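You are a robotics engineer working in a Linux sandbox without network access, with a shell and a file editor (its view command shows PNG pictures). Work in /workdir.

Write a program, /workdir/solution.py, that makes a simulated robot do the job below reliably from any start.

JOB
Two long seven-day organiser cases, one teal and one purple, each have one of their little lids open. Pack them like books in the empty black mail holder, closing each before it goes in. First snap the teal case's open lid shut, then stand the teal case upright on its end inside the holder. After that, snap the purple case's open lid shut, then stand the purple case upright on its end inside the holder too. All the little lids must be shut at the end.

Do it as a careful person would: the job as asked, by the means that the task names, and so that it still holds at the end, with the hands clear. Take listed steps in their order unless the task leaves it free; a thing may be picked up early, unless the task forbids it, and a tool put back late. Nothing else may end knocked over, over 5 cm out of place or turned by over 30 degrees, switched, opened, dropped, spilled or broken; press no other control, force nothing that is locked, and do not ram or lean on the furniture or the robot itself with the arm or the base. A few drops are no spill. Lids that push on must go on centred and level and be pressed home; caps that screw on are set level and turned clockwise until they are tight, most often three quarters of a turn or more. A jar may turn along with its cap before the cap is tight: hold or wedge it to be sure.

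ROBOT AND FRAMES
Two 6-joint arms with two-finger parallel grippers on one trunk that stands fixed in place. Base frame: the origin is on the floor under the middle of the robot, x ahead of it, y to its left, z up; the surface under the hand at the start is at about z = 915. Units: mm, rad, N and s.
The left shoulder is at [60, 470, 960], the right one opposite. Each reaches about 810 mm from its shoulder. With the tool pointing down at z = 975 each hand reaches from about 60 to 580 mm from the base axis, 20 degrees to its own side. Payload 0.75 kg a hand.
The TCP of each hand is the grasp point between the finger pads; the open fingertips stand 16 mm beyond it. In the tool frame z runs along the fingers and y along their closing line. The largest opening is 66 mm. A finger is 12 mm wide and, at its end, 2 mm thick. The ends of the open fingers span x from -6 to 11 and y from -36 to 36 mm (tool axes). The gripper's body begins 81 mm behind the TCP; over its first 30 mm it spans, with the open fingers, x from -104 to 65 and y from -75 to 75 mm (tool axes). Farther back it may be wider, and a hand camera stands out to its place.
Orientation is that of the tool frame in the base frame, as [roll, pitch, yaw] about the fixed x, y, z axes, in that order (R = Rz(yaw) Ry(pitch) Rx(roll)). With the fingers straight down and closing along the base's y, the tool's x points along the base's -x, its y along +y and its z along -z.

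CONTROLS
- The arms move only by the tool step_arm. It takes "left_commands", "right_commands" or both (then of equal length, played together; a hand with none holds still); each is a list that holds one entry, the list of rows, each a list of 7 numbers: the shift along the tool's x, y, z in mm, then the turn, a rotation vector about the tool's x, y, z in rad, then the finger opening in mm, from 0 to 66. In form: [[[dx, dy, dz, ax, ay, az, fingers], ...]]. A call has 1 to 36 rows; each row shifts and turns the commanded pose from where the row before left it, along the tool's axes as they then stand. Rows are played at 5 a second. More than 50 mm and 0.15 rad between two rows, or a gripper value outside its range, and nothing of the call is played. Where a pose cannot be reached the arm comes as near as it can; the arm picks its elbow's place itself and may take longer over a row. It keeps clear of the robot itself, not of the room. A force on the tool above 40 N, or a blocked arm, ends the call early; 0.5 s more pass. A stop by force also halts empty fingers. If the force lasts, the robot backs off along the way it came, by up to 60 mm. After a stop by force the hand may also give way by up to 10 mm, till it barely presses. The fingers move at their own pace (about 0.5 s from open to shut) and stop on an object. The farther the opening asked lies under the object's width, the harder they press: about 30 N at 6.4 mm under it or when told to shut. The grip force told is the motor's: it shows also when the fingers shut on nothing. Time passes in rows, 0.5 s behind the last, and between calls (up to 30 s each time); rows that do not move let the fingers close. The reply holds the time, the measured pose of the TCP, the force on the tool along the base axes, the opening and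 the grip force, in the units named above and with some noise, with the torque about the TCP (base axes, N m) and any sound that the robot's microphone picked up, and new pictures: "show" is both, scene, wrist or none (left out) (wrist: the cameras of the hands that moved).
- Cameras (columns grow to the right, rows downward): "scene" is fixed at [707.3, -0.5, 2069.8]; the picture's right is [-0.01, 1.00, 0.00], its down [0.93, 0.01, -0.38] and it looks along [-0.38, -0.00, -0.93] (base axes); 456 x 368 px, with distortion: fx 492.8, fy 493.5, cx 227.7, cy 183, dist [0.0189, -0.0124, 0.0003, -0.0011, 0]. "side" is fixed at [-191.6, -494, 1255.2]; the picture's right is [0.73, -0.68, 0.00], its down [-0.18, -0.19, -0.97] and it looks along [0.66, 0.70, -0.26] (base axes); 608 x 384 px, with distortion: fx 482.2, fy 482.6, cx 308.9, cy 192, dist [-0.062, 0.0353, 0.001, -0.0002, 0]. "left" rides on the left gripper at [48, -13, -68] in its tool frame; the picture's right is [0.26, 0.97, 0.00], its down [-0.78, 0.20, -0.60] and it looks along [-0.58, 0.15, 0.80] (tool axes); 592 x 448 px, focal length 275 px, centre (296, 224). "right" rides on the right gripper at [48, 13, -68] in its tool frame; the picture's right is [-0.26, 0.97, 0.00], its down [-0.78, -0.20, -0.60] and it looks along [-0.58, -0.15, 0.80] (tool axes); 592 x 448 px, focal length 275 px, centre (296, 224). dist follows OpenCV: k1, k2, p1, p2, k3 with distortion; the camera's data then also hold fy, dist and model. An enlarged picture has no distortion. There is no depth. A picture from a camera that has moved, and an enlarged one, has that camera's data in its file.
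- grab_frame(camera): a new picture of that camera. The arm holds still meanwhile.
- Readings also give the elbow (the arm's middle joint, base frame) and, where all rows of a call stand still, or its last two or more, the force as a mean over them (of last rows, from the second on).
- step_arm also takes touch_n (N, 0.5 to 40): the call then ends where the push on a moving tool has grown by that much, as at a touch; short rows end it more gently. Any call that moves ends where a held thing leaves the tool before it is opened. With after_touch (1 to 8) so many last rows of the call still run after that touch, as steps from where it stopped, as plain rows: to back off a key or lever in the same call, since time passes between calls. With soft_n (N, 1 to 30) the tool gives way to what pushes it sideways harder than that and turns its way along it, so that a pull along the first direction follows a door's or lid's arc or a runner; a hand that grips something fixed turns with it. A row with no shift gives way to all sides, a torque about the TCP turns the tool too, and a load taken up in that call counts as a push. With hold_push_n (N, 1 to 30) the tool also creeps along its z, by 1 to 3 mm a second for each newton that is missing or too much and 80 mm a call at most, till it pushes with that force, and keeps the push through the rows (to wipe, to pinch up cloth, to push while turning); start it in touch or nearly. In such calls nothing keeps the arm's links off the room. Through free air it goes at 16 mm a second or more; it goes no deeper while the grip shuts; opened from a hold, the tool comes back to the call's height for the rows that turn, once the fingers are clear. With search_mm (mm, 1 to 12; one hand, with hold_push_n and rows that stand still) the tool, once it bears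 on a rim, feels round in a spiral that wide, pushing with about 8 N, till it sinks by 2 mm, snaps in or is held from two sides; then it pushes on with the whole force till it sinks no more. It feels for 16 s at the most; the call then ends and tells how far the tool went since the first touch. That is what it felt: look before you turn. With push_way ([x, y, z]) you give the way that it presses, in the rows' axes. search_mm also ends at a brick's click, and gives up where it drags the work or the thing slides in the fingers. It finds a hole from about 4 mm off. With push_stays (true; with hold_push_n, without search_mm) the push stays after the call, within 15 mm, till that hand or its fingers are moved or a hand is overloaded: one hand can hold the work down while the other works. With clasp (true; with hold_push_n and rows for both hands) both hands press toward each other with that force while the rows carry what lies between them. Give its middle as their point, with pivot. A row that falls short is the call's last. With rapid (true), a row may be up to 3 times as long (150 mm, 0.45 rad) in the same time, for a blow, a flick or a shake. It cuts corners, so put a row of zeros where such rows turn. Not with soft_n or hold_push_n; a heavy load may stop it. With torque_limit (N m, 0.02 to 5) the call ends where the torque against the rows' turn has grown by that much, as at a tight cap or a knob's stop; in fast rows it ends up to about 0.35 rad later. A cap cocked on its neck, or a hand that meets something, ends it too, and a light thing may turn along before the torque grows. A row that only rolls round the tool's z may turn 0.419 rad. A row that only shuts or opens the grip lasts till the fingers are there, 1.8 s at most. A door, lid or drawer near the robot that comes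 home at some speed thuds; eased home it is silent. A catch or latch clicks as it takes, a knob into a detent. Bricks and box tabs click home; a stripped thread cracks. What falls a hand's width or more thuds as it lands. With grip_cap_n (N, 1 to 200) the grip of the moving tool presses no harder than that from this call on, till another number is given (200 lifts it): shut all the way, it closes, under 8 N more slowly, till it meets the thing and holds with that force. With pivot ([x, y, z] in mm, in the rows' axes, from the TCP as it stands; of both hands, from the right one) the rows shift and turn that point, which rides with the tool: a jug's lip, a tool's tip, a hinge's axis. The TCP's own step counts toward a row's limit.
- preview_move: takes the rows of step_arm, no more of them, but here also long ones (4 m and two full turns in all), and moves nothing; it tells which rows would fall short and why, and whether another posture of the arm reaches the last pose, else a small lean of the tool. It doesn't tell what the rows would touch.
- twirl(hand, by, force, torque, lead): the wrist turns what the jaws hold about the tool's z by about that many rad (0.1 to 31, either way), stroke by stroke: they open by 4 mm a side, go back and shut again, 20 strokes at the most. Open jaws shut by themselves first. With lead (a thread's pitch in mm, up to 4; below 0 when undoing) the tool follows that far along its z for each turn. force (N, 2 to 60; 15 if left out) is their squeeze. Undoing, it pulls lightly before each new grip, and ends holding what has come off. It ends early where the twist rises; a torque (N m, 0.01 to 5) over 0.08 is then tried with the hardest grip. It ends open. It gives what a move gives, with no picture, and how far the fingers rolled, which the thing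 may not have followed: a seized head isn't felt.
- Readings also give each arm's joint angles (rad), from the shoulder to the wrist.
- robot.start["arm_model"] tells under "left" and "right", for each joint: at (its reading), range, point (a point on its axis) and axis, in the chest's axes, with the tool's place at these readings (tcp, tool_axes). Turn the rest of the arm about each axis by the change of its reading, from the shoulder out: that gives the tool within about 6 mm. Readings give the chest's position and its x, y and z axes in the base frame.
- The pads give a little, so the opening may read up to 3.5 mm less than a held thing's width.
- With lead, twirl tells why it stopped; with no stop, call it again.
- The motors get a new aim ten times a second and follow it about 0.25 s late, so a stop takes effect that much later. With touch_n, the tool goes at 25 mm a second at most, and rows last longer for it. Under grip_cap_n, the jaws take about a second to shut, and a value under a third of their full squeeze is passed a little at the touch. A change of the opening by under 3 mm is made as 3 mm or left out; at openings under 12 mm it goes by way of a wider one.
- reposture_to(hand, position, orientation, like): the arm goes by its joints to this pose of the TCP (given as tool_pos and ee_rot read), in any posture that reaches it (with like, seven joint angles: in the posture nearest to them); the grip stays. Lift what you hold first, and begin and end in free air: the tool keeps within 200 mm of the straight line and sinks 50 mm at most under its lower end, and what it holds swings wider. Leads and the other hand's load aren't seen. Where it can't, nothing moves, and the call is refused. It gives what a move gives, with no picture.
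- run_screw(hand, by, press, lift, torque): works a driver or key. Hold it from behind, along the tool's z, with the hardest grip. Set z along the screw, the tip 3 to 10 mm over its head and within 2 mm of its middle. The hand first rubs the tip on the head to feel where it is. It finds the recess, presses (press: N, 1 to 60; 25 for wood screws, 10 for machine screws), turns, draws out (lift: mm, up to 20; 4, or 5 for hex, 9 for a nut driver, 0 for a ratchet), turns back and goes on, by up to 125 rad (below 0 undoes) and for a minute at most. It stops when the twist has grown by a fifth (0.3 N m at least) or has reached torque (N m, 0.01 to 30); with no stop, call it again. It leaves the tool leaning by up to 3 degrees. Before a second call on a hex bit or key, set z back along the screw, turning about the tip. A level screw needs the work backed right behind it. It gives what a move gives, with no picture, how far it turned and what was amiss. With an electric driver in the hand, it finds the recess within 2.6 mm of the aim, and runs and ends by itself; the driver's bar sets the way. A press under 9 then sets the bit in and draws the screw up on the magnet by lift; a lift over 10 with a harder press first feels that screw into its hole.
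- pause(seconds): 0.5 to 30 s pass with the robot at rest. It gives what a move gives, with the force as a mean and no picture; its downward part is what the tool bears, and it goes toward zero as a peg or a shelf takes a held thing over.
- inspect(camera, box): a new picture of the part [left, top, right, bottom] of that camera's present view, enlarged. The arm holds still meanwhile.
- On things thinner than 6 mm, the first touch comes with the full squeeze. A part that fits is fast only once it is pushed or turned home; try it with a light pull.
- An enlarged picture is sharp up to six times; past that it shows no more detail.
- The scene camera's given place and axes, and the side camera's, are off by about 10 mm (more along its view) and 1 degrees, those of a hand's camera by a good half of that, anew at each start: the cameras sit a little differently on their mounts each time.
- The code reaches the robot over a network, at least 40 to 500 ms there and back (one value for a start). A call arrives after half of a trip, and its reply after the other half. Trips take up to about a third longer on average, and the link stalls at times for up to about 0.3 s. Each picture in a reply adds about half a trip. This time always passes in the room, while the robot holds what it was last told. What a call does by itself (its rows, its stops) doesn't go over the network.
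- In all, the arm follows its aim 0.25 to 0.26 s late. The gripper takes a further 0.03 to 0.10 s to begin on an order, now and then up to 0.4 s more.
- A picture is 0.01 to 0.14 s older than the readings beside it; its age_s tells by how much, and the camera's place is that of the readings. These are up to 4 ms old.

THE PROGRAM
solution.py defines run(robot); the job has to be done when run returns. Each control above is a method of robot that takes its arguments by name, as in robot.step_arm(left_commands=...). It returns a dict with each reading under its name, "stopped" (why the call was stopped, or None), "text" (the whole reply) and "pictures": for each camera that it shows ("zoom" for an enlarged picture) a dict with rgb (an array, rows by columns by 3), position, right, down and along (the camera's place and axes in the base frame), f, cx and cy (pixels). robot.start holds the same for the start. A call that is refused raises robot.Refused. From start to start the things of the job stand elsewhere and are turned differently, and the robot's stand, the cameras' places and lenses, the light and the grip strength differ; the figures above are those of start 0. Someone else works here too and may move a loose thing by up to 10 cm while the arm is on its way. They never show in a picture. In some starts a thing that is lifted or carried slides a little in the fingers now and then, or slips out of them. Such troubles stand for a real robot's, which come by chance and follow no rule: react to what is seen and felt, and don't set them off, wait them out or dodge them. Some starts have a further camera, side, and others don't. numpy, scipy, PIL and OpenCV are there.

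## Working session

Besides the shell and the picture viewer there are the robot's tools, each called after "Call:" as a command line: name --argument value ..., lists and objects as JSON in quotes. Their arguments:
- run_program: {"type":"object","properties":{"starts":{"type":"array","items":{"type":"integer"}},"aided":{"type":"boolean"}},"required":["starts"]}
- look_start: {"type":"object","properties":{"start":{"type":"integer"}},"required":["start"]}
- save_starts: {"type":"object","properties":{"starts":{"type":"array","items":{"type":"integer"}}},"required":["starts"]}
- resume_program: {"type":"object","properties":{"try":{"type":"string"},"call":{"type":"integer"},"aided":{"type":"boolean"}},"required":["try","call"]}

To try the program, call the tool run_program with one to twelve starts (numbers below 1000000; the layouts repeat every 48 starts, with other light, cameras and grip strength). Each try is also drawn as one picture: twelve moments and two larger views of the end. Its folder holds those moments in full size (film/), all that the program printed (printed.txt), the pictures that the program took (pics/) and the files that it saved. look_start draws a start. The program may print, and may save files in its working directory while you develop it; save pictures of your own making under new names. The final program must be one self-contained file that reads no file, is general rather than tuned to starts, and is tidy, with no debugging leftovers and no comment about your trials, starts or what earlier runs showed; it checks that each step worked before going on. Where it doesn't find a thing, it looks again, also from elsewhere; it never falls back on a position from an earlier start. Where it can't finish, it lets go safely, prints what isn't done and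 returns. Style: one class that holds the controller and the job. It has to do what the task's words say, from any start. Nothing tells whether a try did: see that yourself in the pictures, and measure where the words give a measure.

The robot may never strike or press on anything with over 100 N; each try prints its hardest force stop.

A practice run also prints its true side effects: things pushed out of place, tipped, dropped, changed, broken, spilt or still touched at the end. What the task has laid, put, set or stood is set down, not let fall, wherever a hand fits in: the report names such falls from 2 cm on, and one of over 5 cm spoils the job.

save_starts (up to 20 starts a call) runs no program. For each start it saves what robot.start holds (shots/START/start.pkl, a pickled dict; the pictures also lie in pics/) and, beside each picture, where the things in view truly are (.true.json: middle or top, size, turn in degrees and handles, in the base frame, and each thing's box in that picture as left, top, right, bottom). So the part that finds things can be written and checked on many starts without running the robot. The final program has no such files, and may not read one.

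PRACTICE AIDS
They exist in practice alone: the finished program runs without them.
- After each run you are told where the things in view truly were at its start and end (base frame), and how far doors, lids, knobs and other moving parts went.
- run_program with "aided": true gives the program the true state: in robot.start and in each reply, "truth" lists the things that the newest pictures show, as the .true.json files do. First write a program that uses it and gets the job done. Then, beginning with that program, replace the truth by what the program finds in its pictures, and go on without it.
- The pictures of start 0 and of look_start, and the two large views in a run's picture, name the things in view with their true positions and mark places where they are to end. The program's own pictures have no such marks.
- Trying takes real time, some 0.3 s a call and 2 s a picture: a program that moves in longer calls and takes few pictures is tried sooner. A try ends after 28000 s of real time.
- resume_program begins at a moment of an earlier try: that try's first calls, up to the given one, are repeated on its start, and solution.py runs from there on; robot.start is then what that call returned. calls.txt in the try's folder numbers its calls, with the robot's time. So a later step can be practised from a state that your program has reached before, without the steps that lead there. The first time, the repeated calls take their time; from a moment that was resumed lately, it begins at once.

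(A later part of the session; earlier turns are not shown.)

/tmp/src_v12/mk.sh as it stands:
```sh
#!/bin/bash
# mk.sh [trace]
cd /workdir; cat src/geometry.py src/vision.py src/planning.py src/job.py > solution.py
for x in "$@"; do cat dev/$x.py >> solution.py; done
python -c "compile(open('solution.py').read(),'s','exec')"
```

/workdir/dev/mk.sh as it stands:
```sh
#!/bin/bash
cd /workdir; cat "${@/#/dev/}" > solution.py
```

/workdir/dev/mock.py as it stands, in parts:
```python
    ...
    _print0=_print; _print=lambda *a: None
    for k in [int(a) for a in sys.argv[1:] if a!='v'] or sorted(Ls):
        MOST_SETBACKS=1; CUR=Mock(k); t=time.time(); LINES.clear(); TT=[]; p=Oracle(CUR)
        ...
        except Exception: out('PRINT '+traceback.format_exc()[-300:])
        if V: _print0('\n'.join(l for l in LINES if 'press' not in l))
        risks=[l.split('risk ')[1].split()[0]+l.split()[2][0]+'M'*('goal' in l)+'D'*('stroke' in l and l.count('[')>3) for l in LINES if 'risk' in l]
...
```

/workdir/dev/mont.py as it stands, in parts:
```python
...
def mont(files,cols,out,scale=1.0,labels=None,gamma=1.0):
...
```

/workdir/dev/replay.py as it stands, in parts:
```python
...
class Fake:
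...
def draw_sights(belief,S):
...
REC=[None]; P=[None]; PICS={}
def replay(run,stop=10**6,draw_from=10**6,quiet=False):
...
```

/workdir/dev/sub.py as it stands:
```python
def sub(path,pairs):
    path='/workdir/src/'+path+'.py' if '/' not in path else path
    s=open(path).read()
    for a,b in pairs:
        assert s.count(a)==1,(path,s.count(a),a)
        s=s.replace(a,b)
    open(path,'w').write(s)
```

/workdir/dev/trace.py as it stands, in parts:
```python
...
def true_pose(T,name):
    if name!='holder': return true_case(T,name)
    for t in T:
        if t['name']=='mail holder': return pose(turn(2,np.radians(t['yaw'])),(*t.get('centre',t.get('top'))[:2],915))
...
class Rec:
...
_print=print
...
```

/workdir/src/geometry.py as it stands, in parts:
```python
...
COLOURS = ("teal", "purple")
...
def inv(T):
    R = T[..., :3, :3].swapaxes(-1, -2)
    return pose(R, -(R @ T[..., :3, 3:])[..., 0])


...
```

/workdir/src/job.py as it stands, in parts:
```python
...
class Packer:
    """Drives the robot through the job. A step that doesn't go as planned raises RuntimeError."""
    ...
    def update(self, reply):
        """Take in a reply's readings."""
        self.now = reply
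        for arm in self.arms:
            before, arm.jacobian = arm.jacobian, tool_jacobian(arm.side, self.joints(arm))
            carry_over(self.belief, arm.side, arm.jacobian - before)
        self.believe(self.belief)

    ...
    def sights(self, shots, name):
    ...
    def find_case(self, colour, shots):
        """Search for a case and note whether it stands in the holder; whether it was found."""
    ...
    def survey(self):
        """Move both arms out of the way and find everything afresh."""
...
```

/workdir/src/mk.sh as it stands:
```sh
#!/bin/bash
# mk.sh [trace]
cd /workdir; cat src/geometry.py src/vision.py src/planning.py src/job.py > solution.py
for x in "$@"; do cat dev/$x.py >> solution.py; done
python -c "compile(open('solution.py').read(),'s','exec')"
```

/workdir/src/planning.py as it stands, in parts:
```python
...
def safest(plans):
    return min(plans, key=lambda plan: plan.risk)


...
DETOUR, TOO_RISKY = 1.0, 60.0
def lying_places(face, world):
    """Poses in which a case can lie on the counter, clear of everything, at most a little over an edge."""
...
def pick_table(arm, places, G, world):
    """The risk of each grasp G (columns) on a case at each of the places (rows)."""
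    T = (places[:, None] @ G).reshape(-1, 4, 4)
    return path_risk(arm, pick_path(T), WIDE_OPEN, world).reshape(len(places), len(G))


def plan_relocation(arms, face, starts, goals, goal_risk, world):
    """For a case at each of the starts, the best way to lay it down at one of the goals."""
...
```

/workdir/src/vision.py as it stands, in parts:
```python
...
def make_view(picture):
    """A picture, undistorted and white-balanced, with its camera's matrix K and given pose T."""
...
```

```bash
cd /workdir; export OMP_NUM_THREADS=1 OPENBLAS_NUM_THREADS=1; python - <<'E'
import sys; sys.path.insert(0,'dev')
from sub import sub
sub('planning',[('''        options += [(risk[j], arm, G[j]) for j in np.argsort(risk)[:8] if risk[j] < 20]
''','''        options.append((arm, G, risk))
'''),
('''    floor = min([r for r, _, _ in options], default=np.inf) + 0.5
    if best.risk <= floor + DETOUR:
        return best
    places = lying_places(face, world)
    risk = np.min([r + pick_table(arm, places, G[None], world)[:, 0] for r, arm, G in options], 0)
    top = np.argsort(risk)[:200]
    best = safest([best] + plan_relocation(arms, face, K[None], places[top], risk[top], world))
    if best.risk <= floor + 5 * DETOUR:
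        return best
''','''    places = lying_places(face, world)
    risk = np.min([onward_risks(*option, min(best.risk - 1.5 * DETOUR, TOO_RISKY), places, world)
                   for option in options], 0)
    top = np.argsort(risk)[:200]
    if not len(top) or best.risk <= risk[top[0]] + DETOUR:
        return best
    best = safest([best] + plan_relocation(arms, face, K[None], places[top], risk[top], world))
    if best.risk <= risk[top[0]] + 4 * DETOUR:
        return best
'''),
('''def plan_standing(''','''def onward_risks(arm, G, risks, limit, places, world):
    """For a case at each of the places, the least risk of taking it into the holder by one of the grasps G."""
    least, useful = np.full(len(places), np.inf), 0
    for j in np.argsort(risks):
        if risks[j] < limit and useful < 8:
            picks = pick_table(arm, places, G[j][None], world)[:, 0]
            least, useful = np.minimum(least, risks[j] + picks), useful + (picks < 3).any()
    return least


def plan_standing(''')])
E
cat > dev/mv.sh <<'E'
#!/bin/bash
# verbose mock, condensed
export OMP_NUM_THREADS=1 OPENBLAS_NUM_THREADS=1; cd /workdir; rm -f /tmp/mv_*.txt
echo "$@" | tr ' ' '\n' | xargs -P2 -I{} sh -c "timeout 400 python -W ignore dev/mock.py v {} > /tmp/mv_{}.txt 2>&1"
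for k in "$@"; do cat /tmp/mv_$k.txt; done | grep -v '^let_go\|^survey\|^take\|stroke\|^shut\|^stand\|^lay' | sed 's/plan_standing //; s/face 0 //; s/ x\[[^]]*\]//' | cut -c1-200
E
chmod +x dev/mv.sh; dev/mv.sh 1 8 2 19 27 10
```

```text
drag teal #6 t=18
  slots 5s [28.2 28.2 28.2  1.3  0. ]
  3s right risk 10.4 pick 1.4 from (-28,-118,164) grasp [99.9 -4.  27.1] z[-0.7  0.  -0.7] goal (-40,-125,-180)
  2s right risk 7.3 pick 0.5 from (-40,-125,-180) grasp [99. -4. 24.] z[ 0.  0. -1.] slot [34.  17.5] facing 50 tilt -15
      q3=0.64@5 m0.19 fH=5@5 cW=5@0
  3s right risk 2.5 pick 0.2 from (-15,-245,22) grasp [-31.4  -4.   26. ] z[ 0.5  0.  -0.9] slot [-21.8   5.1] facing 60 tilt 15
      q3=0.72@5 m0.27 fH=18@4 cW=7@4 cS=14@5
1 2 t=249 cpu 30 travel 10 0.0rD 0.7r 10.4rM 7.3r 1.4r 2.5r {'case-holder': (5, 70), 'holder': (4, 79)} 
  slots 11s [ 8.1  8.1 10.4  0.   0. ]
  4s left risk 10.4 pick 0.2 from (16,-109,177) grasp [-99.9  -4.   27.1] z[ 0.7  0.  -0.7] goal (260,-80,-90)
  6s left risk 9.4 pick 0.2 from (260,-80,-90) grasp [-3. -4. 24.] z[ 0.  0. -1.] goal (220,-65,90)
  4s left risk 7.7 pick 0.2 from (220,-65,90) grasp [70.1 -4.  22.9] z[-0.7  0.  -0.7] goal (160,-35,60)
  4s left risk 6.2 pick 4.0 from (160,-35,60) grasp [102.8  -4.   28.8] z[-1.   0.   0.3] slot [54.  12.5] facing 90 tilt 0
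      q5=2.07@0 m0.13 fH=12@6 cW=10@2
  2s right risk 2.0 pick 0.3 from (-9,-241,157) grasp [70.9 -4.  23.4] z[-0.3  0.  -1. ] slot [-57.2  19.7] facing 70 tilt -15
      q3=0.85@0 m0.40 fH=12@5 cW=10@5
8 2 t=317 cpu 52 travel 15 1.3r 10.4lM 9.4lM 7.7lM 6.2l 0.1r 2.0r {} 
drag teal #8 t=19
  slots 16s [ 2.5  2.6 15.6  0.   0. ]
  4s left risk 7.5 pick 2.3 from (53,-151,-179) grasp [65. -4. 24.] z[ 0.  0. -1.] goal (220,-50,75)
  3s left risk 3.6 pick 1.4 from (220,-50,75) grasp [102.8  -4.   28.8] z[-1.   0.   0.3] slot [21.  12.5] facing 90 tilt 0
      q5=2.07@0 m0.13 fH=12@6 cW=10@2
  4s right risk 4.6 pick 0.2 from (25,-250,-180) grasp [99.4 -4.  26. ] z[-0.5  0.  -0.9] goal (-40,-290,-180)
  3s right risk 3.1 pick 0.1 from (-40,-290,-180) grasp [99. -4. 24.] z[ 0.  0. -1.] slot [-55.   18.9] facing 60 tilt -15
      q3=0.79@5 m0.34 fH=8@5 cW=7@4
2 2 t=298 cpu 65 travel 11 0.0lD 0.5l 7.5lM 3.6l 0.6r 4.6rM 3.1r {'case-holder': (7, 135), 'holder': (8, 144)} 
  slots 16s [ 8.   8.  21.2  1.5  0. ]
  4s left risk 7.8 pick 0.2 from (52,-112,6) grasp [65.9 -4.  27.1] z[-0.7  0.  -0.7] goal (160,-35,60)
  3s left risk 6.2 pick 4.0 from (160,-35,60) grasp [102.8  -4.   28.8] z[-1.   0.   0.3] slot [54.  12.5] facing 90 tilt 0
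      q5=2.07@0 m0.13 fH=12@6 cW=10@2
drag purple #75 t=143
  2s right risk 1.3 pick 0.3 from (-13,-198,-19) grasp [-65.1  -4.   24.9] z[ 0.3  0.  -1. ] slot [-24.6  13.2] facing 70 tilt 15
      q3=0.65@5 m0.20 fH=16@4 cW=16@4
19 2 t=269 cpu 65 travel 11 2.2l 7.8lM 6.2l 0.0rD 1.0l 1.3r {} 
drag teal #5 t=14
drag teal #36 t=77
PRINT setback: the teal case has not followed the fingers
  slots 6s [ 0.   0.3 10.6  0.9  0.1]
  4s right risk 9.1 pick 8.5 from (207,-135,172) grasp [65.1 -4.  24.9] z[-0.3  0.  -1. ] slot [-39.   19.5] facing 90 tilt 0
      q5=0.73@6 m0.58 cW=18@0
  3s right risk 1.0 pick 0.4 from (122,-226,-148) grasp [31. -4. 24.] z[ 0.  0. -1.] slot [54.  19.5] facing 90 tilt 0
      q2=0.50@6 m0.72 fS=18@3 cW=13@2
27 2 t=251 cpu 33 travel 4 0.0rD 0.8r 0.0rD 9.1r 2.0r 1.0r {'holder': (2, 63)} ['the teal case has not followed the fingers']
drag teal #10 t=20
  slots 16s [ 8.3  8.3 16.8  1.3  0. ]
  6s left risk 7.4 pick 0.5 from (99,-127,-14) grasp [36.6 -4.  23. ] z[-0.5  0.  -0.9] goal (120,-95,15)
  4s right risk 5.4 pick 0.5 from (120,-95,15) grasp [-99.9  -4.   27.1] z[ 0.7  0.  -0.7] goal (-40,-140,-0)
  3s right risk 3.5 pick 0.1 from (-40,-140,0) grasp [-99.  -4.  24.] z[ 0.  0. -1.] slot [38.2 12.1] facing 60 tilt 15
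      q3=0.58@5 m0.13 fH=11@5 cW=14@5
  4s right risk 2.3 pick 0.2 from (1,-229,-1) grasp [-65.1  -4.   24.9] z[ 0.3  0.  -1. ] slot [-54.7   8.1] facing 80 tilt 15
      q3=0.80@0 m0.35 fS=17@5 cW=6@5
10 2 t=316 cpu 68 travel 15 0.0lD 1.1l 7.4lM 5.4rM 3.5r 1.8l 2.3r {'case-holder': (6, 154)} 
```

```bash
cd /workdir; export OMP_NUM_THREADS=1 OPENBLAS_NUM_THREADS=1; sed -i "s/ if 'press' not in l))/ if 'press' not in l or 'p' in sys.argv))/; s/if a!='v'\]/if a.isdigit()]/" dev/mock.py; timeout 300 python -W ignore dev/mock.py v p 27 | cut -c1-170 | head -24
```

```text
survey  #0 t=0
drag teal #5 t=14
  stroke 0s right risk 0.0 z[ 0.  -0.5 -0.9] x[ 0.9  0.4 -0.2] at [61.5  1.4 53.8] [ 70.6 -37.6   0. ]
   press 7 #17 (0 0 0|0.0 0.0 0.0) [-0.1, -0.2, -0.5]
   press 7 #18 (71 -38 0|0.0 0.0 0.0) [-0.1, -0.2, -0.5]
   press 7 #19 (-0 0 0|-0.0 -0.0 0.0) [-0.1, -0.2, -0.5]
shut_lid teal #22 t=48
  stroke 0s right risk 0.8 z[-0.5 -0.2 -0.8] x[-0.9  0.1  0.5] at [  6.4 -10.5  52. ] 
   press 8 #33 (0 0 0|0.0 -0.0 -0.0) [-0.1, -0.2, -0.5]
drag teal #36 t=77
  stroke 0s right risk 0.0 z[-0.5 -0.2 -0.8] x[-0.9  0.1  0.5] at [40.4  4.7 52. ] [29.3  6.2  0. ]
   press 7 #45 (0 -0 0|-0.0 -0.0 -0.0) [-0.1, -0.2, -0.5]
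   press 7 #46 (29 6 -0|0.0 0.0 0.0) [-0.1, -0.2, -0.5]
   press 7 #47 (0 -0 0|0.0 -0.0 -0.0) [-0.1, -0.2, -0.5]
PRINT setback: the teal case has not followed the fingers
survey  #50 t=101
take teal #54 t=110
  slots 9s [ 0.   0.3 10.6  0.9  0.1]
  plan_standing 4s right risk 9.1 pick 8.5 face 0 from (207,-135,172) grasp [65.1 -4.  24.9] z[-0.3  0.  -1. ] x[ 1.   0.  -0.3] slot [-39.   19.5] facing 90 tilt 0
      q5=0.73@6 m0.58 cW=18@0
stand  #65 t=129
let_go  #76 t=148
   press 2 #77 (0 0 -15|0.0 0.0 0.0) [-0.1, -0.2, -0.5]
   press 2 #78 (0 0 0|0.0 0.0 0.0) [-0.1, -0.2, -0.5]
```

```bash
cd /workdir; export OMP_NUM_THREADS=1 OPENBLAS_NUM_THREADS=1; ls runs | grep 012; (timeout 500 python -W ignore dev/replay.py 012_start100 > /tmp/a.txt 2>&1 & timeout 500 python -W ignore dev/replay.py 012_start99 210 > /tmp/b.txt 2>&1; wait); grep -v 'move #' /tmp/a.txt | cut -c1-210 | head -70
```

```text
012_start100
012_start101
012_start103
012_start108
012_start112
012_start113
012_start115
012_start136
012_start75
012_start99
survey  #0 t=0
  found teal #2 True (400 40 916|-0.1 -0.0 24.1) {3: 70}  246/268,171/354  et(-2 10 0|0.5 0.2 -0.1)
  found purple #2 True (449 -70 915|0.0 0.1 179.5) {5: 70}  234/269,202/286  et(-2 11 0|0.5 0.2 -0.2) ep(-1 10 -0|-0.7 0.0 -0.5)
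  found holder #4 None (421 176 915|-0.1 0.1 -0.3) {}  132/156,127/155  et(-4 8 0|0.5 0.2 -0.1) ep(-4 7 -0|-0.7 0.0 -0.4) eh(-4 6 -0|-0.1 0.1 -0.3)
  found holder #10 None (419 175 915|-0.1 0.1 -0.0) {}  154/182,96/128  et(-7 6 0|0.7 0.4 -0.1) ep(-6 5 -0|-0.7 0.1 -0.3) eh(-6 5 0|-0.1 0.1 -0.0)
  found teal #10 True (396 37 915|-0.2 0.1 24.1) {3: 70}  247/272,184/205  ep(-5 6 -0|-0.7 0.1 -0.3) eh(-5 5 -0|-0.1 0.1 -0.1) et(-6 6 0|0.6 0.5 -0.2)
  found purple #10 True (445 -75 915|0.1 0.1 179.7) {5: 70}  246/270,247/286  eh(-5 5 -0|-0.1 0.1 -0.1) et(-5 6 0|0.6 0.5 -0.3) ep(-5 5 -0|-0.7 0.1 -0.3)
shut_lid teal #10 t=19
  stroke 0s left risk 0.5 z[ 0.3  0.  -1. ] x[1.  0.  0.3] at [ -1.9 -15.   53.1] 
   look #20 h:120/144,113/139,29/29 t:128/157,108/114,269/319 p:228/258,197/223,80/92 skew(2 -2 -6|1.1 3.6 3.5) eh(-4 4 -0|-0.2 0.1 -0.2) et(-5 5 0|0.3 0.3 -0.1) ep(-5 4 -0|-0.7 0.1 -0.2)
   look #27 h:43/45 t:138/153 p:102/105 skew(1 -2 -5|1.0 3.8 4.5) eh(-4 5 -0|-0.1 0.1 -0.1) et(-5 4 0|0.3 0.3 0.0) ep(-5 4 -0|-0.6 0.1 -0.2)
   look #33 h:25/26 t:270/318 p:54/68 skew(1 -2 -5|1.0 3.9 3.8) eh(-4 5 -0|-0.1 0.1 -0.1) et(-5 5 0|0.2 0.3 -0.4) ep(-5 4 -0|-0.6 0.1 -0.2)
   press 8 #36 (0 0 0|0.0 0.0 0.0) [10.3, -15.3, 1.5]
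   press 12 #37 (0 0 0|0.0 0.0 0.0) [10.3, -15.3, 1.5]
   press 16 #38 (0 0 0|0.0 0.0 0.0) [10.3, -15.3, 1.5]
   press 20 #39 (0 0 0|0.0 0.0 0.0) [10.3, -15.3, 1.5]
   press 24 #40 (0 0 0|0.0 0.0 0.0) [10.3, -15.3, 1.5]
   press 27 #41 (0 0 0|0.0 0.0 0.0) [10.3, -15.3, 1.5]
   press 30 #42 (0 0 0|0.0 0.0 0.0) [10.3, -15.3, 1.5]
```

```bash
cd /workdir; export OMP_NUM_THREADS=1 OPENBLAS_NUM_THREADS=1; sed -n 1,60p runs/012_start100/trace.txt | grep -v 'move #' | cut -c1-120 | head -50; grep -v 'move #' /tmp/b.txt | cut -c1-200 | tail -n +8 | head -30
```

```text
survey  #0 t=0
  found teal #2 (400 40 915|-0.0 0.0 24.1) {3: 70}  et(-2 9 -0|0.6 0.3 -0.2)
  found purple #2 (449 -70 915|0.0 -0.0 179.5) {5: 70}  et(-2 10 -0|0.6 0.3 -0.2) ep(-1 9 -0|-0.7 0.0 -0.5)
  found holder #4 (422 175 915|-0.0 -0.0 -0.3) {}  et(-4 7 -0|0.6 0.3 -0.1) ep(-4 6 -0|-0.7 0.0 -0.4) eh(-3 5 -0|-0.0 -0
  found teal #10 (398 38 915|-0.0 -0.0 24.1) {3: 70}  et(-4 7 -0|0.8 0.4 -0.2) ep(-4 6 -0|-0.7 0.1 -0.4) eh(-3 5 -0|-0.0
  found purple #10 (447 -74 915|0.0 -0.0 179.7) {5: 70}  et(-3 7 -0|0.8 0.4 -0.3) ep(-3 6 -0|-0.7 0.1 -0.3) eh(-3 5 -0|-
  found holder #10 (422 174 915|-0.0 -0.0 -0.4) {}  et(-4 6 -0|0.8 0.4 -0.2) ep(-4 5 -0|-0.7 0.1 -0.3) eh(-3 4 -0|-0.0 -
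shut_lid teal #10 t=19
  plan_closing 0s left risk 0.4 z[ 0.3  0.  -1. ] x[1.  0.  0.3]
   look #20 s2.7 t:125/154,110/117,267/319 p:229/258,199/224,80/92 h:117/144,116/139,29/29 skew(2 -2 -5|1.0 3.7 3.5) et(
   look #27 s1.4 t:138/153 p:102/105 h:44/45 skew(2 -1 -5|0.9 3.9 4.5) et(-4 4 -0|0.4 0.2 0.0) ep(-4 4 -0|-0.6 0.1 -0.2)
     ! 30 ['heard'] None
   press 9 #30 (-0 -3 -24|0.0 -0.3 -0.1) [9.1, -15.3, 15.0]
   look #35 s1.2 t:157/175,110/116,289/325 p:233/258,197/223,54/68 h:113/152,102/139,25/26 skew(2 -2 -4|0.9 3.9 3.6) et(
take teal #35 t=65
  plan_standing 3s right risk 3.3 from (-23,-140,24) grasp [-31.1  -4.   24.9] z[ 0.3  0.  -1. ] x[-1.   0.  -0.3] slot 
   look #48 s1.3 t:96/110,139/151,198/229 p:192/215,187/213,42/61 h:138/181,100/139,62/73 skew(3 -0 -1|0.6 1.5 0.7) et(-
   look #51 s1.3 t:205/255 p:30/44 h:68/74 skew(3 -1 -1|0.5 1.6 0.6) et(-3 5 0|0.4 0.2 -0.2) ep(-4 3 -0|-0.6 0.0 -0.1) e
   look #65 s1.3 t:80/99,170/179,247/294 p:197/222,177/192,24/28 h:124/181,81/139,35/47 skew(3 -1 -2|0.3 1.4 0.5) slip(0
stand  #65 t=113
   look #73 s1.6 t:121/126,139/142,251/293 p:226/262,242/255,0/0 h:87/104,93/128,31/66 skew(4 2 -1|2.1 -0.7 1.5) slip(-0
   look #80 s0.6 t:111/114,117/119,248/295 p:240/262,226/245,0/0 h:88/102,110/135,35/70 skew(5 3 -1|2.1 -0.6 1.5) slip(-
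   look #88 s1.0 t:87/101,83/84,229/294 p:209/235,180/194,0/0 h:82/94,105/139,36/84 skew(6 2 -2|1.9 -0.5 1.0) slip(0 -1 
   look #93 s1.6 t:64/90,49/67,147/287 p:133/160,113/128,0/0 h:99/124,111/139,42/59 skew(8 -0 -2|1.1 0.1 0.9) slip(-0 -1
let_go  #93 t=149
   press 2 #94 (2 1 -9|1.3 0.3 -0.1) [4.7, 6.8, 3.9]
   look #99 s1.8 t:110/139,35/59,111/162 p:143/165,104/122,0/0 h:108/153,104/139,67/116 skew(9 -1 -4|1.4 -0.5 0.9) et(-4
shut_lid purple #99 t=157
  plan_closing 0s right risk 0.1 z[-0.3  0.  -1. ] x[-1.   0.   0.3]
   look #108 s1.3 t:116/149,31/62,0/0 p:190/224,261/291,157/200 h:136/171,115/139,0/0 skew(-2 3 -3|-0.5 -2.5 0.3) et(-4 
   look #113 s0.8 t:0/0 p:144/157 h:0/0 skew(-1 3 -4|-1.3 -2.5 0.4) et(-4 2 6|-0.8 -0.2 0.2) ep(-5 2 -0|-0.5 0.0 -0.1) e
     ! 119 ['heard'] None
   press 9 #119 (3 3 -20|0.7 -0.8 0.2) [4.8, 8.5, 14.9]
   look #124 s1.2 t:121/151,33/62,0/0 p:198/229,261/286,165/216 h:135/171,110/143,0/0 skew(-2 2 -3|-1.4 -2.2 0.5) et(-4 
take purple #124 t=199
  plan_standing 3s right risk 1.7 from (27,-249,180) grasp [65. -4. 24.] z[ 0.  0. -1.] x[1. 0. 0.] slot [-61.3  19.9] f
   look #132 s1.5 t:116/148,42/60,0/0 p:114/142,219/241,255/280 h:126/171,115/143,0/0 skew(5 -3 -3|0.3 1.7 0.3) et(-5 1 
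   look #135 s0.6 t:0/0 p:241/267 h:0/0 skew(5 -3 -2|0.7 1.8 0.6) et(-5 1 5|-0.8 -0.2 0.2) ep(-5 2 -0|-0.4 0.1 -0.1) eh(
   look #144 s0.9 t:116/150,45/62,0/0 p:87/96,164/200,201/258 h:129/171,111/135,0/0 skew(5 -3 -3|0.7 1.9 0.6) slip(-0 1 
stand  #144 t=232
   look #153 s1.1 t:115/148,43/69,11/53 p:75/90,99/127,214/258 h:76/99,89/128,0/0 skew(6 -1 -2|1.3 -0.4 1.1) slip(-0 1 0
   look #158 s1.0 t:112/145,44/69,27/52 p:62/85,102/133,218/258 h:81/108,95/128,0/0 skew(9 -2 -3|0.6 0.1 0.8) slip(-0 1 
   look #170 s0.7 t:113/144,43/62,11/49 p:51/67,61/81,194/257 h:95/129,118/142,2/15 skew(11 -1 -3|0.5 1.0 1.1) slip(-0 1
   look #185 s1.1 t:117/144,30/62,11/45 p:31/52,33/50,146/234 h:100/139,127/158,22/28 skew(11 -0 -3|1.0 1.7 0.7) slip(-0
   look #193 s0.6 t:114/144,35/62,13/47 p:36/56,37/51,143/250 h:101/140,128/153,12/20 skew(11 -0 -3|1.1 1.8 0.8) slip(-0
let_go  #193 t=293
   press 2 #194 (1 -2 -1|1.8 -1.1 -0.2) [6.6, 10.9, 1.7]
   look #199 s3.0 t:109/144,28/62,37/102 p:77/130,17/71,68/184 h:101/146,127/153,50/82 skew(11 1 -4|0.8 0.8 0.8) et(-5 1
end #204 real 1251s {'grab_frame:scene': (1, 1.7), 'grab_frame:side': (1, 1.9), 'inspect:scene': (21, 2.7), 'inspect:sid
drag teal #17 t=30
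  stroke 0s right risk 0.0 z[ 0.  -0.5 -0.9] x[-1.  0. -0.] at [71.   1.8 51.8] [ 25.3 -54.4   0.1]
   look #28 h:127/168,122/122,66/109 t:223/247,291/320,239/276 p:135/148,306/334,0/0 skew(9 -1 -10|2.6 -0.1 2.1) eh(5 4 -0|0.1 0.0 0.0) et(6 3 -0|-0.6 -0.0 -0.2) ep(5 3 -0|-0.6 -0.2 -0.5)
   look #33 h:0/0 t:109/117 p:21/47 skew(9 -1 -10|2.6 -0.3 2.8) eh(5 3 -0|0.1 0.0 0.0) et(6 3 -0|-0.7 -0.0 -0.3) ep(5 3 -0|-0.6 -0.2 -0.3)
   press 7 #39 (1 1 -23|0.6 -0.5 -0.1) [2.8, 2.2, 9.8]
     ! 40 ['heard'] None
   press 7 #40 (1 3 -3|1.1 -1.0 -0.0) [7.9, 7.7, 16.2]
     ! 41 ['heard'] None
   press 7 #41 (0 0 0|0.0 0.0 0.0) [7.9, 7.7, 16.2]
   look #45 h:127/168,93/98,28/33 t:218/249,208/248,170/239 p:114/134,305/335,0/0 skew(7 -2 -11|2.7 -0.1 2.2) eh(4 5 0|0.1 0.0 0.0) et(5 4 -0|-0.8 0.1 -0.1) ep(4 4 -1|-0.7 -0.2 -0.4)
PRINT setback: the teal case has not followed the fingers
setback: the teal case has not followed the fingers
survey  #45 t=79
  found teal #55 True (529 -69 915|0.1 0.1 175.1) {3: 4}  78/98,252/278  eh(4 5 0|0.1 0.0 0.0) ep(4 4 -1|-0.7 -0.2 -0.4) et(5 4 -0|-0.6 0.1 -0.2)
  found purple #55 True (380 -220 915|-0.1 -0.1 -169.8) {5: 70}  88/94,316/335  eh(5 5 0|0.1 0.0 0.0) et(5 4 -0|-0.6 0.1 -0.2) ep(4 5 -1|-0.6 -0.1 -0.3)
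drag teal #55 t=104
  stroke 0s right risk 0.0 z[ 0.  -0.5 -0.9] x[1. 0. 0.] at [65.   1.8 51.8] [-34.3 -49.2   0.1]
   look #79 h:137/168,239/244,0/0 t:273/307,298/336,157/185 p:234/264,313/340,0/0 skew(0 4 -12|-0.9 -0.3 2.3) eh(6 3 0|0.0 0.0 -0.1) et(7 3 -0|-0.8 0.1 -0.1) ep(5 3 -1|-0.6 -0.0 -0.2)
   look #86 h:14/14 t:316/410 p:0/0 skew(8 1 -9|3.1 -0.2 3.4) eh(7 3 0|0.1 0.0 -0.1) et(8 2 -0|-0.7 0.1 -0.4) ep(6 3 -1|-0.6 -0.1 -0.4)
   press 7 #102 (0 0 0|0.0 0.0 0.0) [0.4, 1.1, 3.2]
   press 7 #109 (0 0 0|0.0 0.0 0.0) [0.4, 1.1, 3.2]
   press 7 #116 (0 0 0|0.0 0.0 0.0) [0.4, 1.1, 3.2]
```

```bash
cd /workdir; export OMP_NUM_THREADS=1 OPENBLAS_NUM_THREADS=1; cat > dev/findtest.py <<'E'
# findtest.py RUN:CALL ...: full search for both cases in the last wide shots before CALL
import sys
args=sys.argv[1:]; sys.argv=['x']
exec(open('/workdir/dev/replay.py').read().split("if __name__")[0])
for a in args:
    run,call=a.split(':'); run='012_start'+run if '_' not in run else run
    f=Fake(run,10**6); r=Rec(f); REC[0]=r; p=P[0]=Packer(r); p.survey(); log=f.log; call=min(int(call),len(log))
    js=[max(j for j in range(call) if log[j][0]=='inspect' and log[j][1]['camera']==c) for c in p.cameras]
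    p.update(next(log[j][2] for j in range(js[0],0,-1) if log[j][0]=='step_arm')); r.truth={}
    for j in range(js[0]-1,js[-1]+1):
        for n in ('holder',)+COLOURS:
            T=true_pose(log[j][2].get('truth') or [],n)
            if T is not None: r.truth[n]=T
    shots=[]
    for j,c in zip(js,p.cameras):
        v=make_view(log[j][2]['pictures']['zoom']); shots.append((v,[c,inv(p.cameras[c].T)@v.T]))
    out=lambda *a: _print(*[str(x)[:230] for x in a],flush=True); _print(a,js)
    for rep in range(2):
      for c in COLOURS:
        p.lids[c]={}; t=time.time(); p.find_case(c,shots); _print(f'    {time.time()-t:.0f}s',end='')
    PICS[a]=draw_sights(p.belief,[s for n in p.found for s in p.sights(shots,n)]); out=lambda *a: None
mont([im for k in PICS for im in PICS[k]][-9:],3,'/tmp/replay.png',0.8)
E
(timeout 550 python -W ignore dev/findtest.py 100:999 101:999 115:999 > /tmp/a.txt 2>&1 & timeout 550 python -W ignore dev/findtest.py 75:75 99:999 112:999 > /tmp/b.txt 2>&1; wait); cat /tmp/a.txt /tmp/b.txt | sed 's/eh([^)]*)//'
```

```text
100:999 [197, 198]
  found teal #10 False (397 37 916|-0.2 0.1 24.0) {}     ep(76 -258 -123|-75.8 -64.6 75.5)
    14s  found purple #10 True (375 186 1046|92.9 51.3 -93.3) {} PACKED 51/77,20/54   ep(7 3 8|-64.0 -167.4 -0.7)
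    11s  found teal #10 True (450 160 1041|-77.1 -65.9 -76.2) {} PACKED 65/103,12/34   ep(8 1 8|-63.9 -167.4 -0.7) et(-9 -26 3|175.8 -32.1 1.1)
    13s  found purple #10 True (377 184 1047|92.9 51.2 -93.2) {} PACKED 51/77,19/54   et(-9 -26 3|175.8 -32.1 1.1) ep(8 1 9|-64.0 -167.4 -0.7)
    13s101:999 [336, 337]
  found teal #15 True (341 281 1040|-74.6 64.3 75.7) {} PACKED 0/8,106/138   ep(270 -102 -123|-95.4 -2.6 -58.2) et(19 -13 2|0.5 -1.3 145.0)
    6s  found purple #15 True (265 238 1037|40.0 83.2 -40.2) {} PACKED 37/46,143/151   et(16 -16 2|0.5 -1.3 145.1) ep(8 11 -1|-0.1 -0.1 -0.6)
    6s  found teal #15 True (339 279 1040|-74.6 64.2 75.9) {} PACKED 0/0,106/138   ep(8 12 -1|-0.1 -0.1 -0.5) et(16 -14 2|0.5 -1.3 145.1)
    6s  found purple #15 True (265 239 1037|40.2 83.1 -40.4) {} PACKED 37/46,142/150   et(16 -14 2|0.5 -1.3 145.1) ep(8 12 -1|-0.1 -0.1 -0.8)
    1s115:999 [266, 267]
  found teal #14 True (262 319 1047|42.3 82.0 -27.7) {} PACKED 40/62,0/0   ep(206 -141 -123|-39.7 -91.9 76.9) et(15 24 9|-117.0 124.1 2.0)
    13s  found purple #14 False (398 99 915|-0.0 -0.0 26.8) {}     et(15 24 9|-117.0 124.1 2.0)
    11s  found teal #14 True (262 319 1047|42.5 81.6 -28.3) {} PACKED 62/82,0/0   et(15 24 9|-116.5 124.7 1.5)
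    12s  found purple #14 False (398 99 915|-0.0 -0.0 26.8) {}     et(15 24 9|-116.5 124.7 1.5)
    11s75:75 [57, 58]
  found teal #12 True (504 -76 915|-0.2 0.0 172.0) {}  97/118,205/280   ep(-5 0 -1|-0.6 -0.3 0.6) et(-6 0 0|-0.6 -0.0 0.1)
    3s  found purple #12 True (462 -212 915|-0.1 0.2 -147.5) {5: 70}  33/33,191/223   et(-6 -0 0|-0.6 -0.0 0.1) ep(-6 -0 -0|-0.4 -0.3 0.4)
    3s  found teal #12 True (505 -76 915|-0.2 0.0 172.0) {}  94/114,205/280   ep(-5 -0 -0|-0.4 -0.3 0.4) et(-5 -0 0|-0.6 -0.0 0.1)
    3s  found purple #12 True (464 -212 915|-0.0 -0.1 -147.5) {5: 70}  37/38,194/223   et(-5 -0 0|-0.6 -0.0 0.1) ep(-4 -0 -1|-0.6 -0.4 0.4)
    3s99:999 [340, 341]
  found teal #17 False (531 -73 915|-0.1 0.1 175.0) {}     ep(-48 -250 -268|-63.8 -79.3 74.8)
    13s  found purple #17 False (383 -223 915|0.1 -0.0 -169.9) {}    
    12s  found teal #17 False (531 -73 915|-0.1 0.1 175.0) {}    
    11s  found purple #17 False (383 -223 915|0.1 -0.0 -169.9) {}    
    12s112:999 [241, 242]
  found teal #15 True (263 338 1042|-82.4 61.1 81.1) {} PACKED 55/109,46/83   ep(14 -274 -46|-1.2 -0.7 100.1) et(13 -27 4|-0.6 1.2 150.5)
    13s  found purple #15 False (411 158 915|0.0 -0.1 -135.2) {}     et(13 -27 4|-0.6 1.2 150.5)
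    15s  found teal #15 True (263 338 1041|-82.5 60.7 81.5) {} PACKED 55/109,49/83   et(13 -28 3|-0.4 0.9 150.8)
    13s  found purple #15 False (411 158 915|0.0 -0.1 -135.2) {}     et(13 -28 3|-0.4 0.9 150.8)
    13s
```

```bash
cd /workdir; src/mk.sh trace; cp -r src /tmp/src_v14
```

```text
(no output)
```

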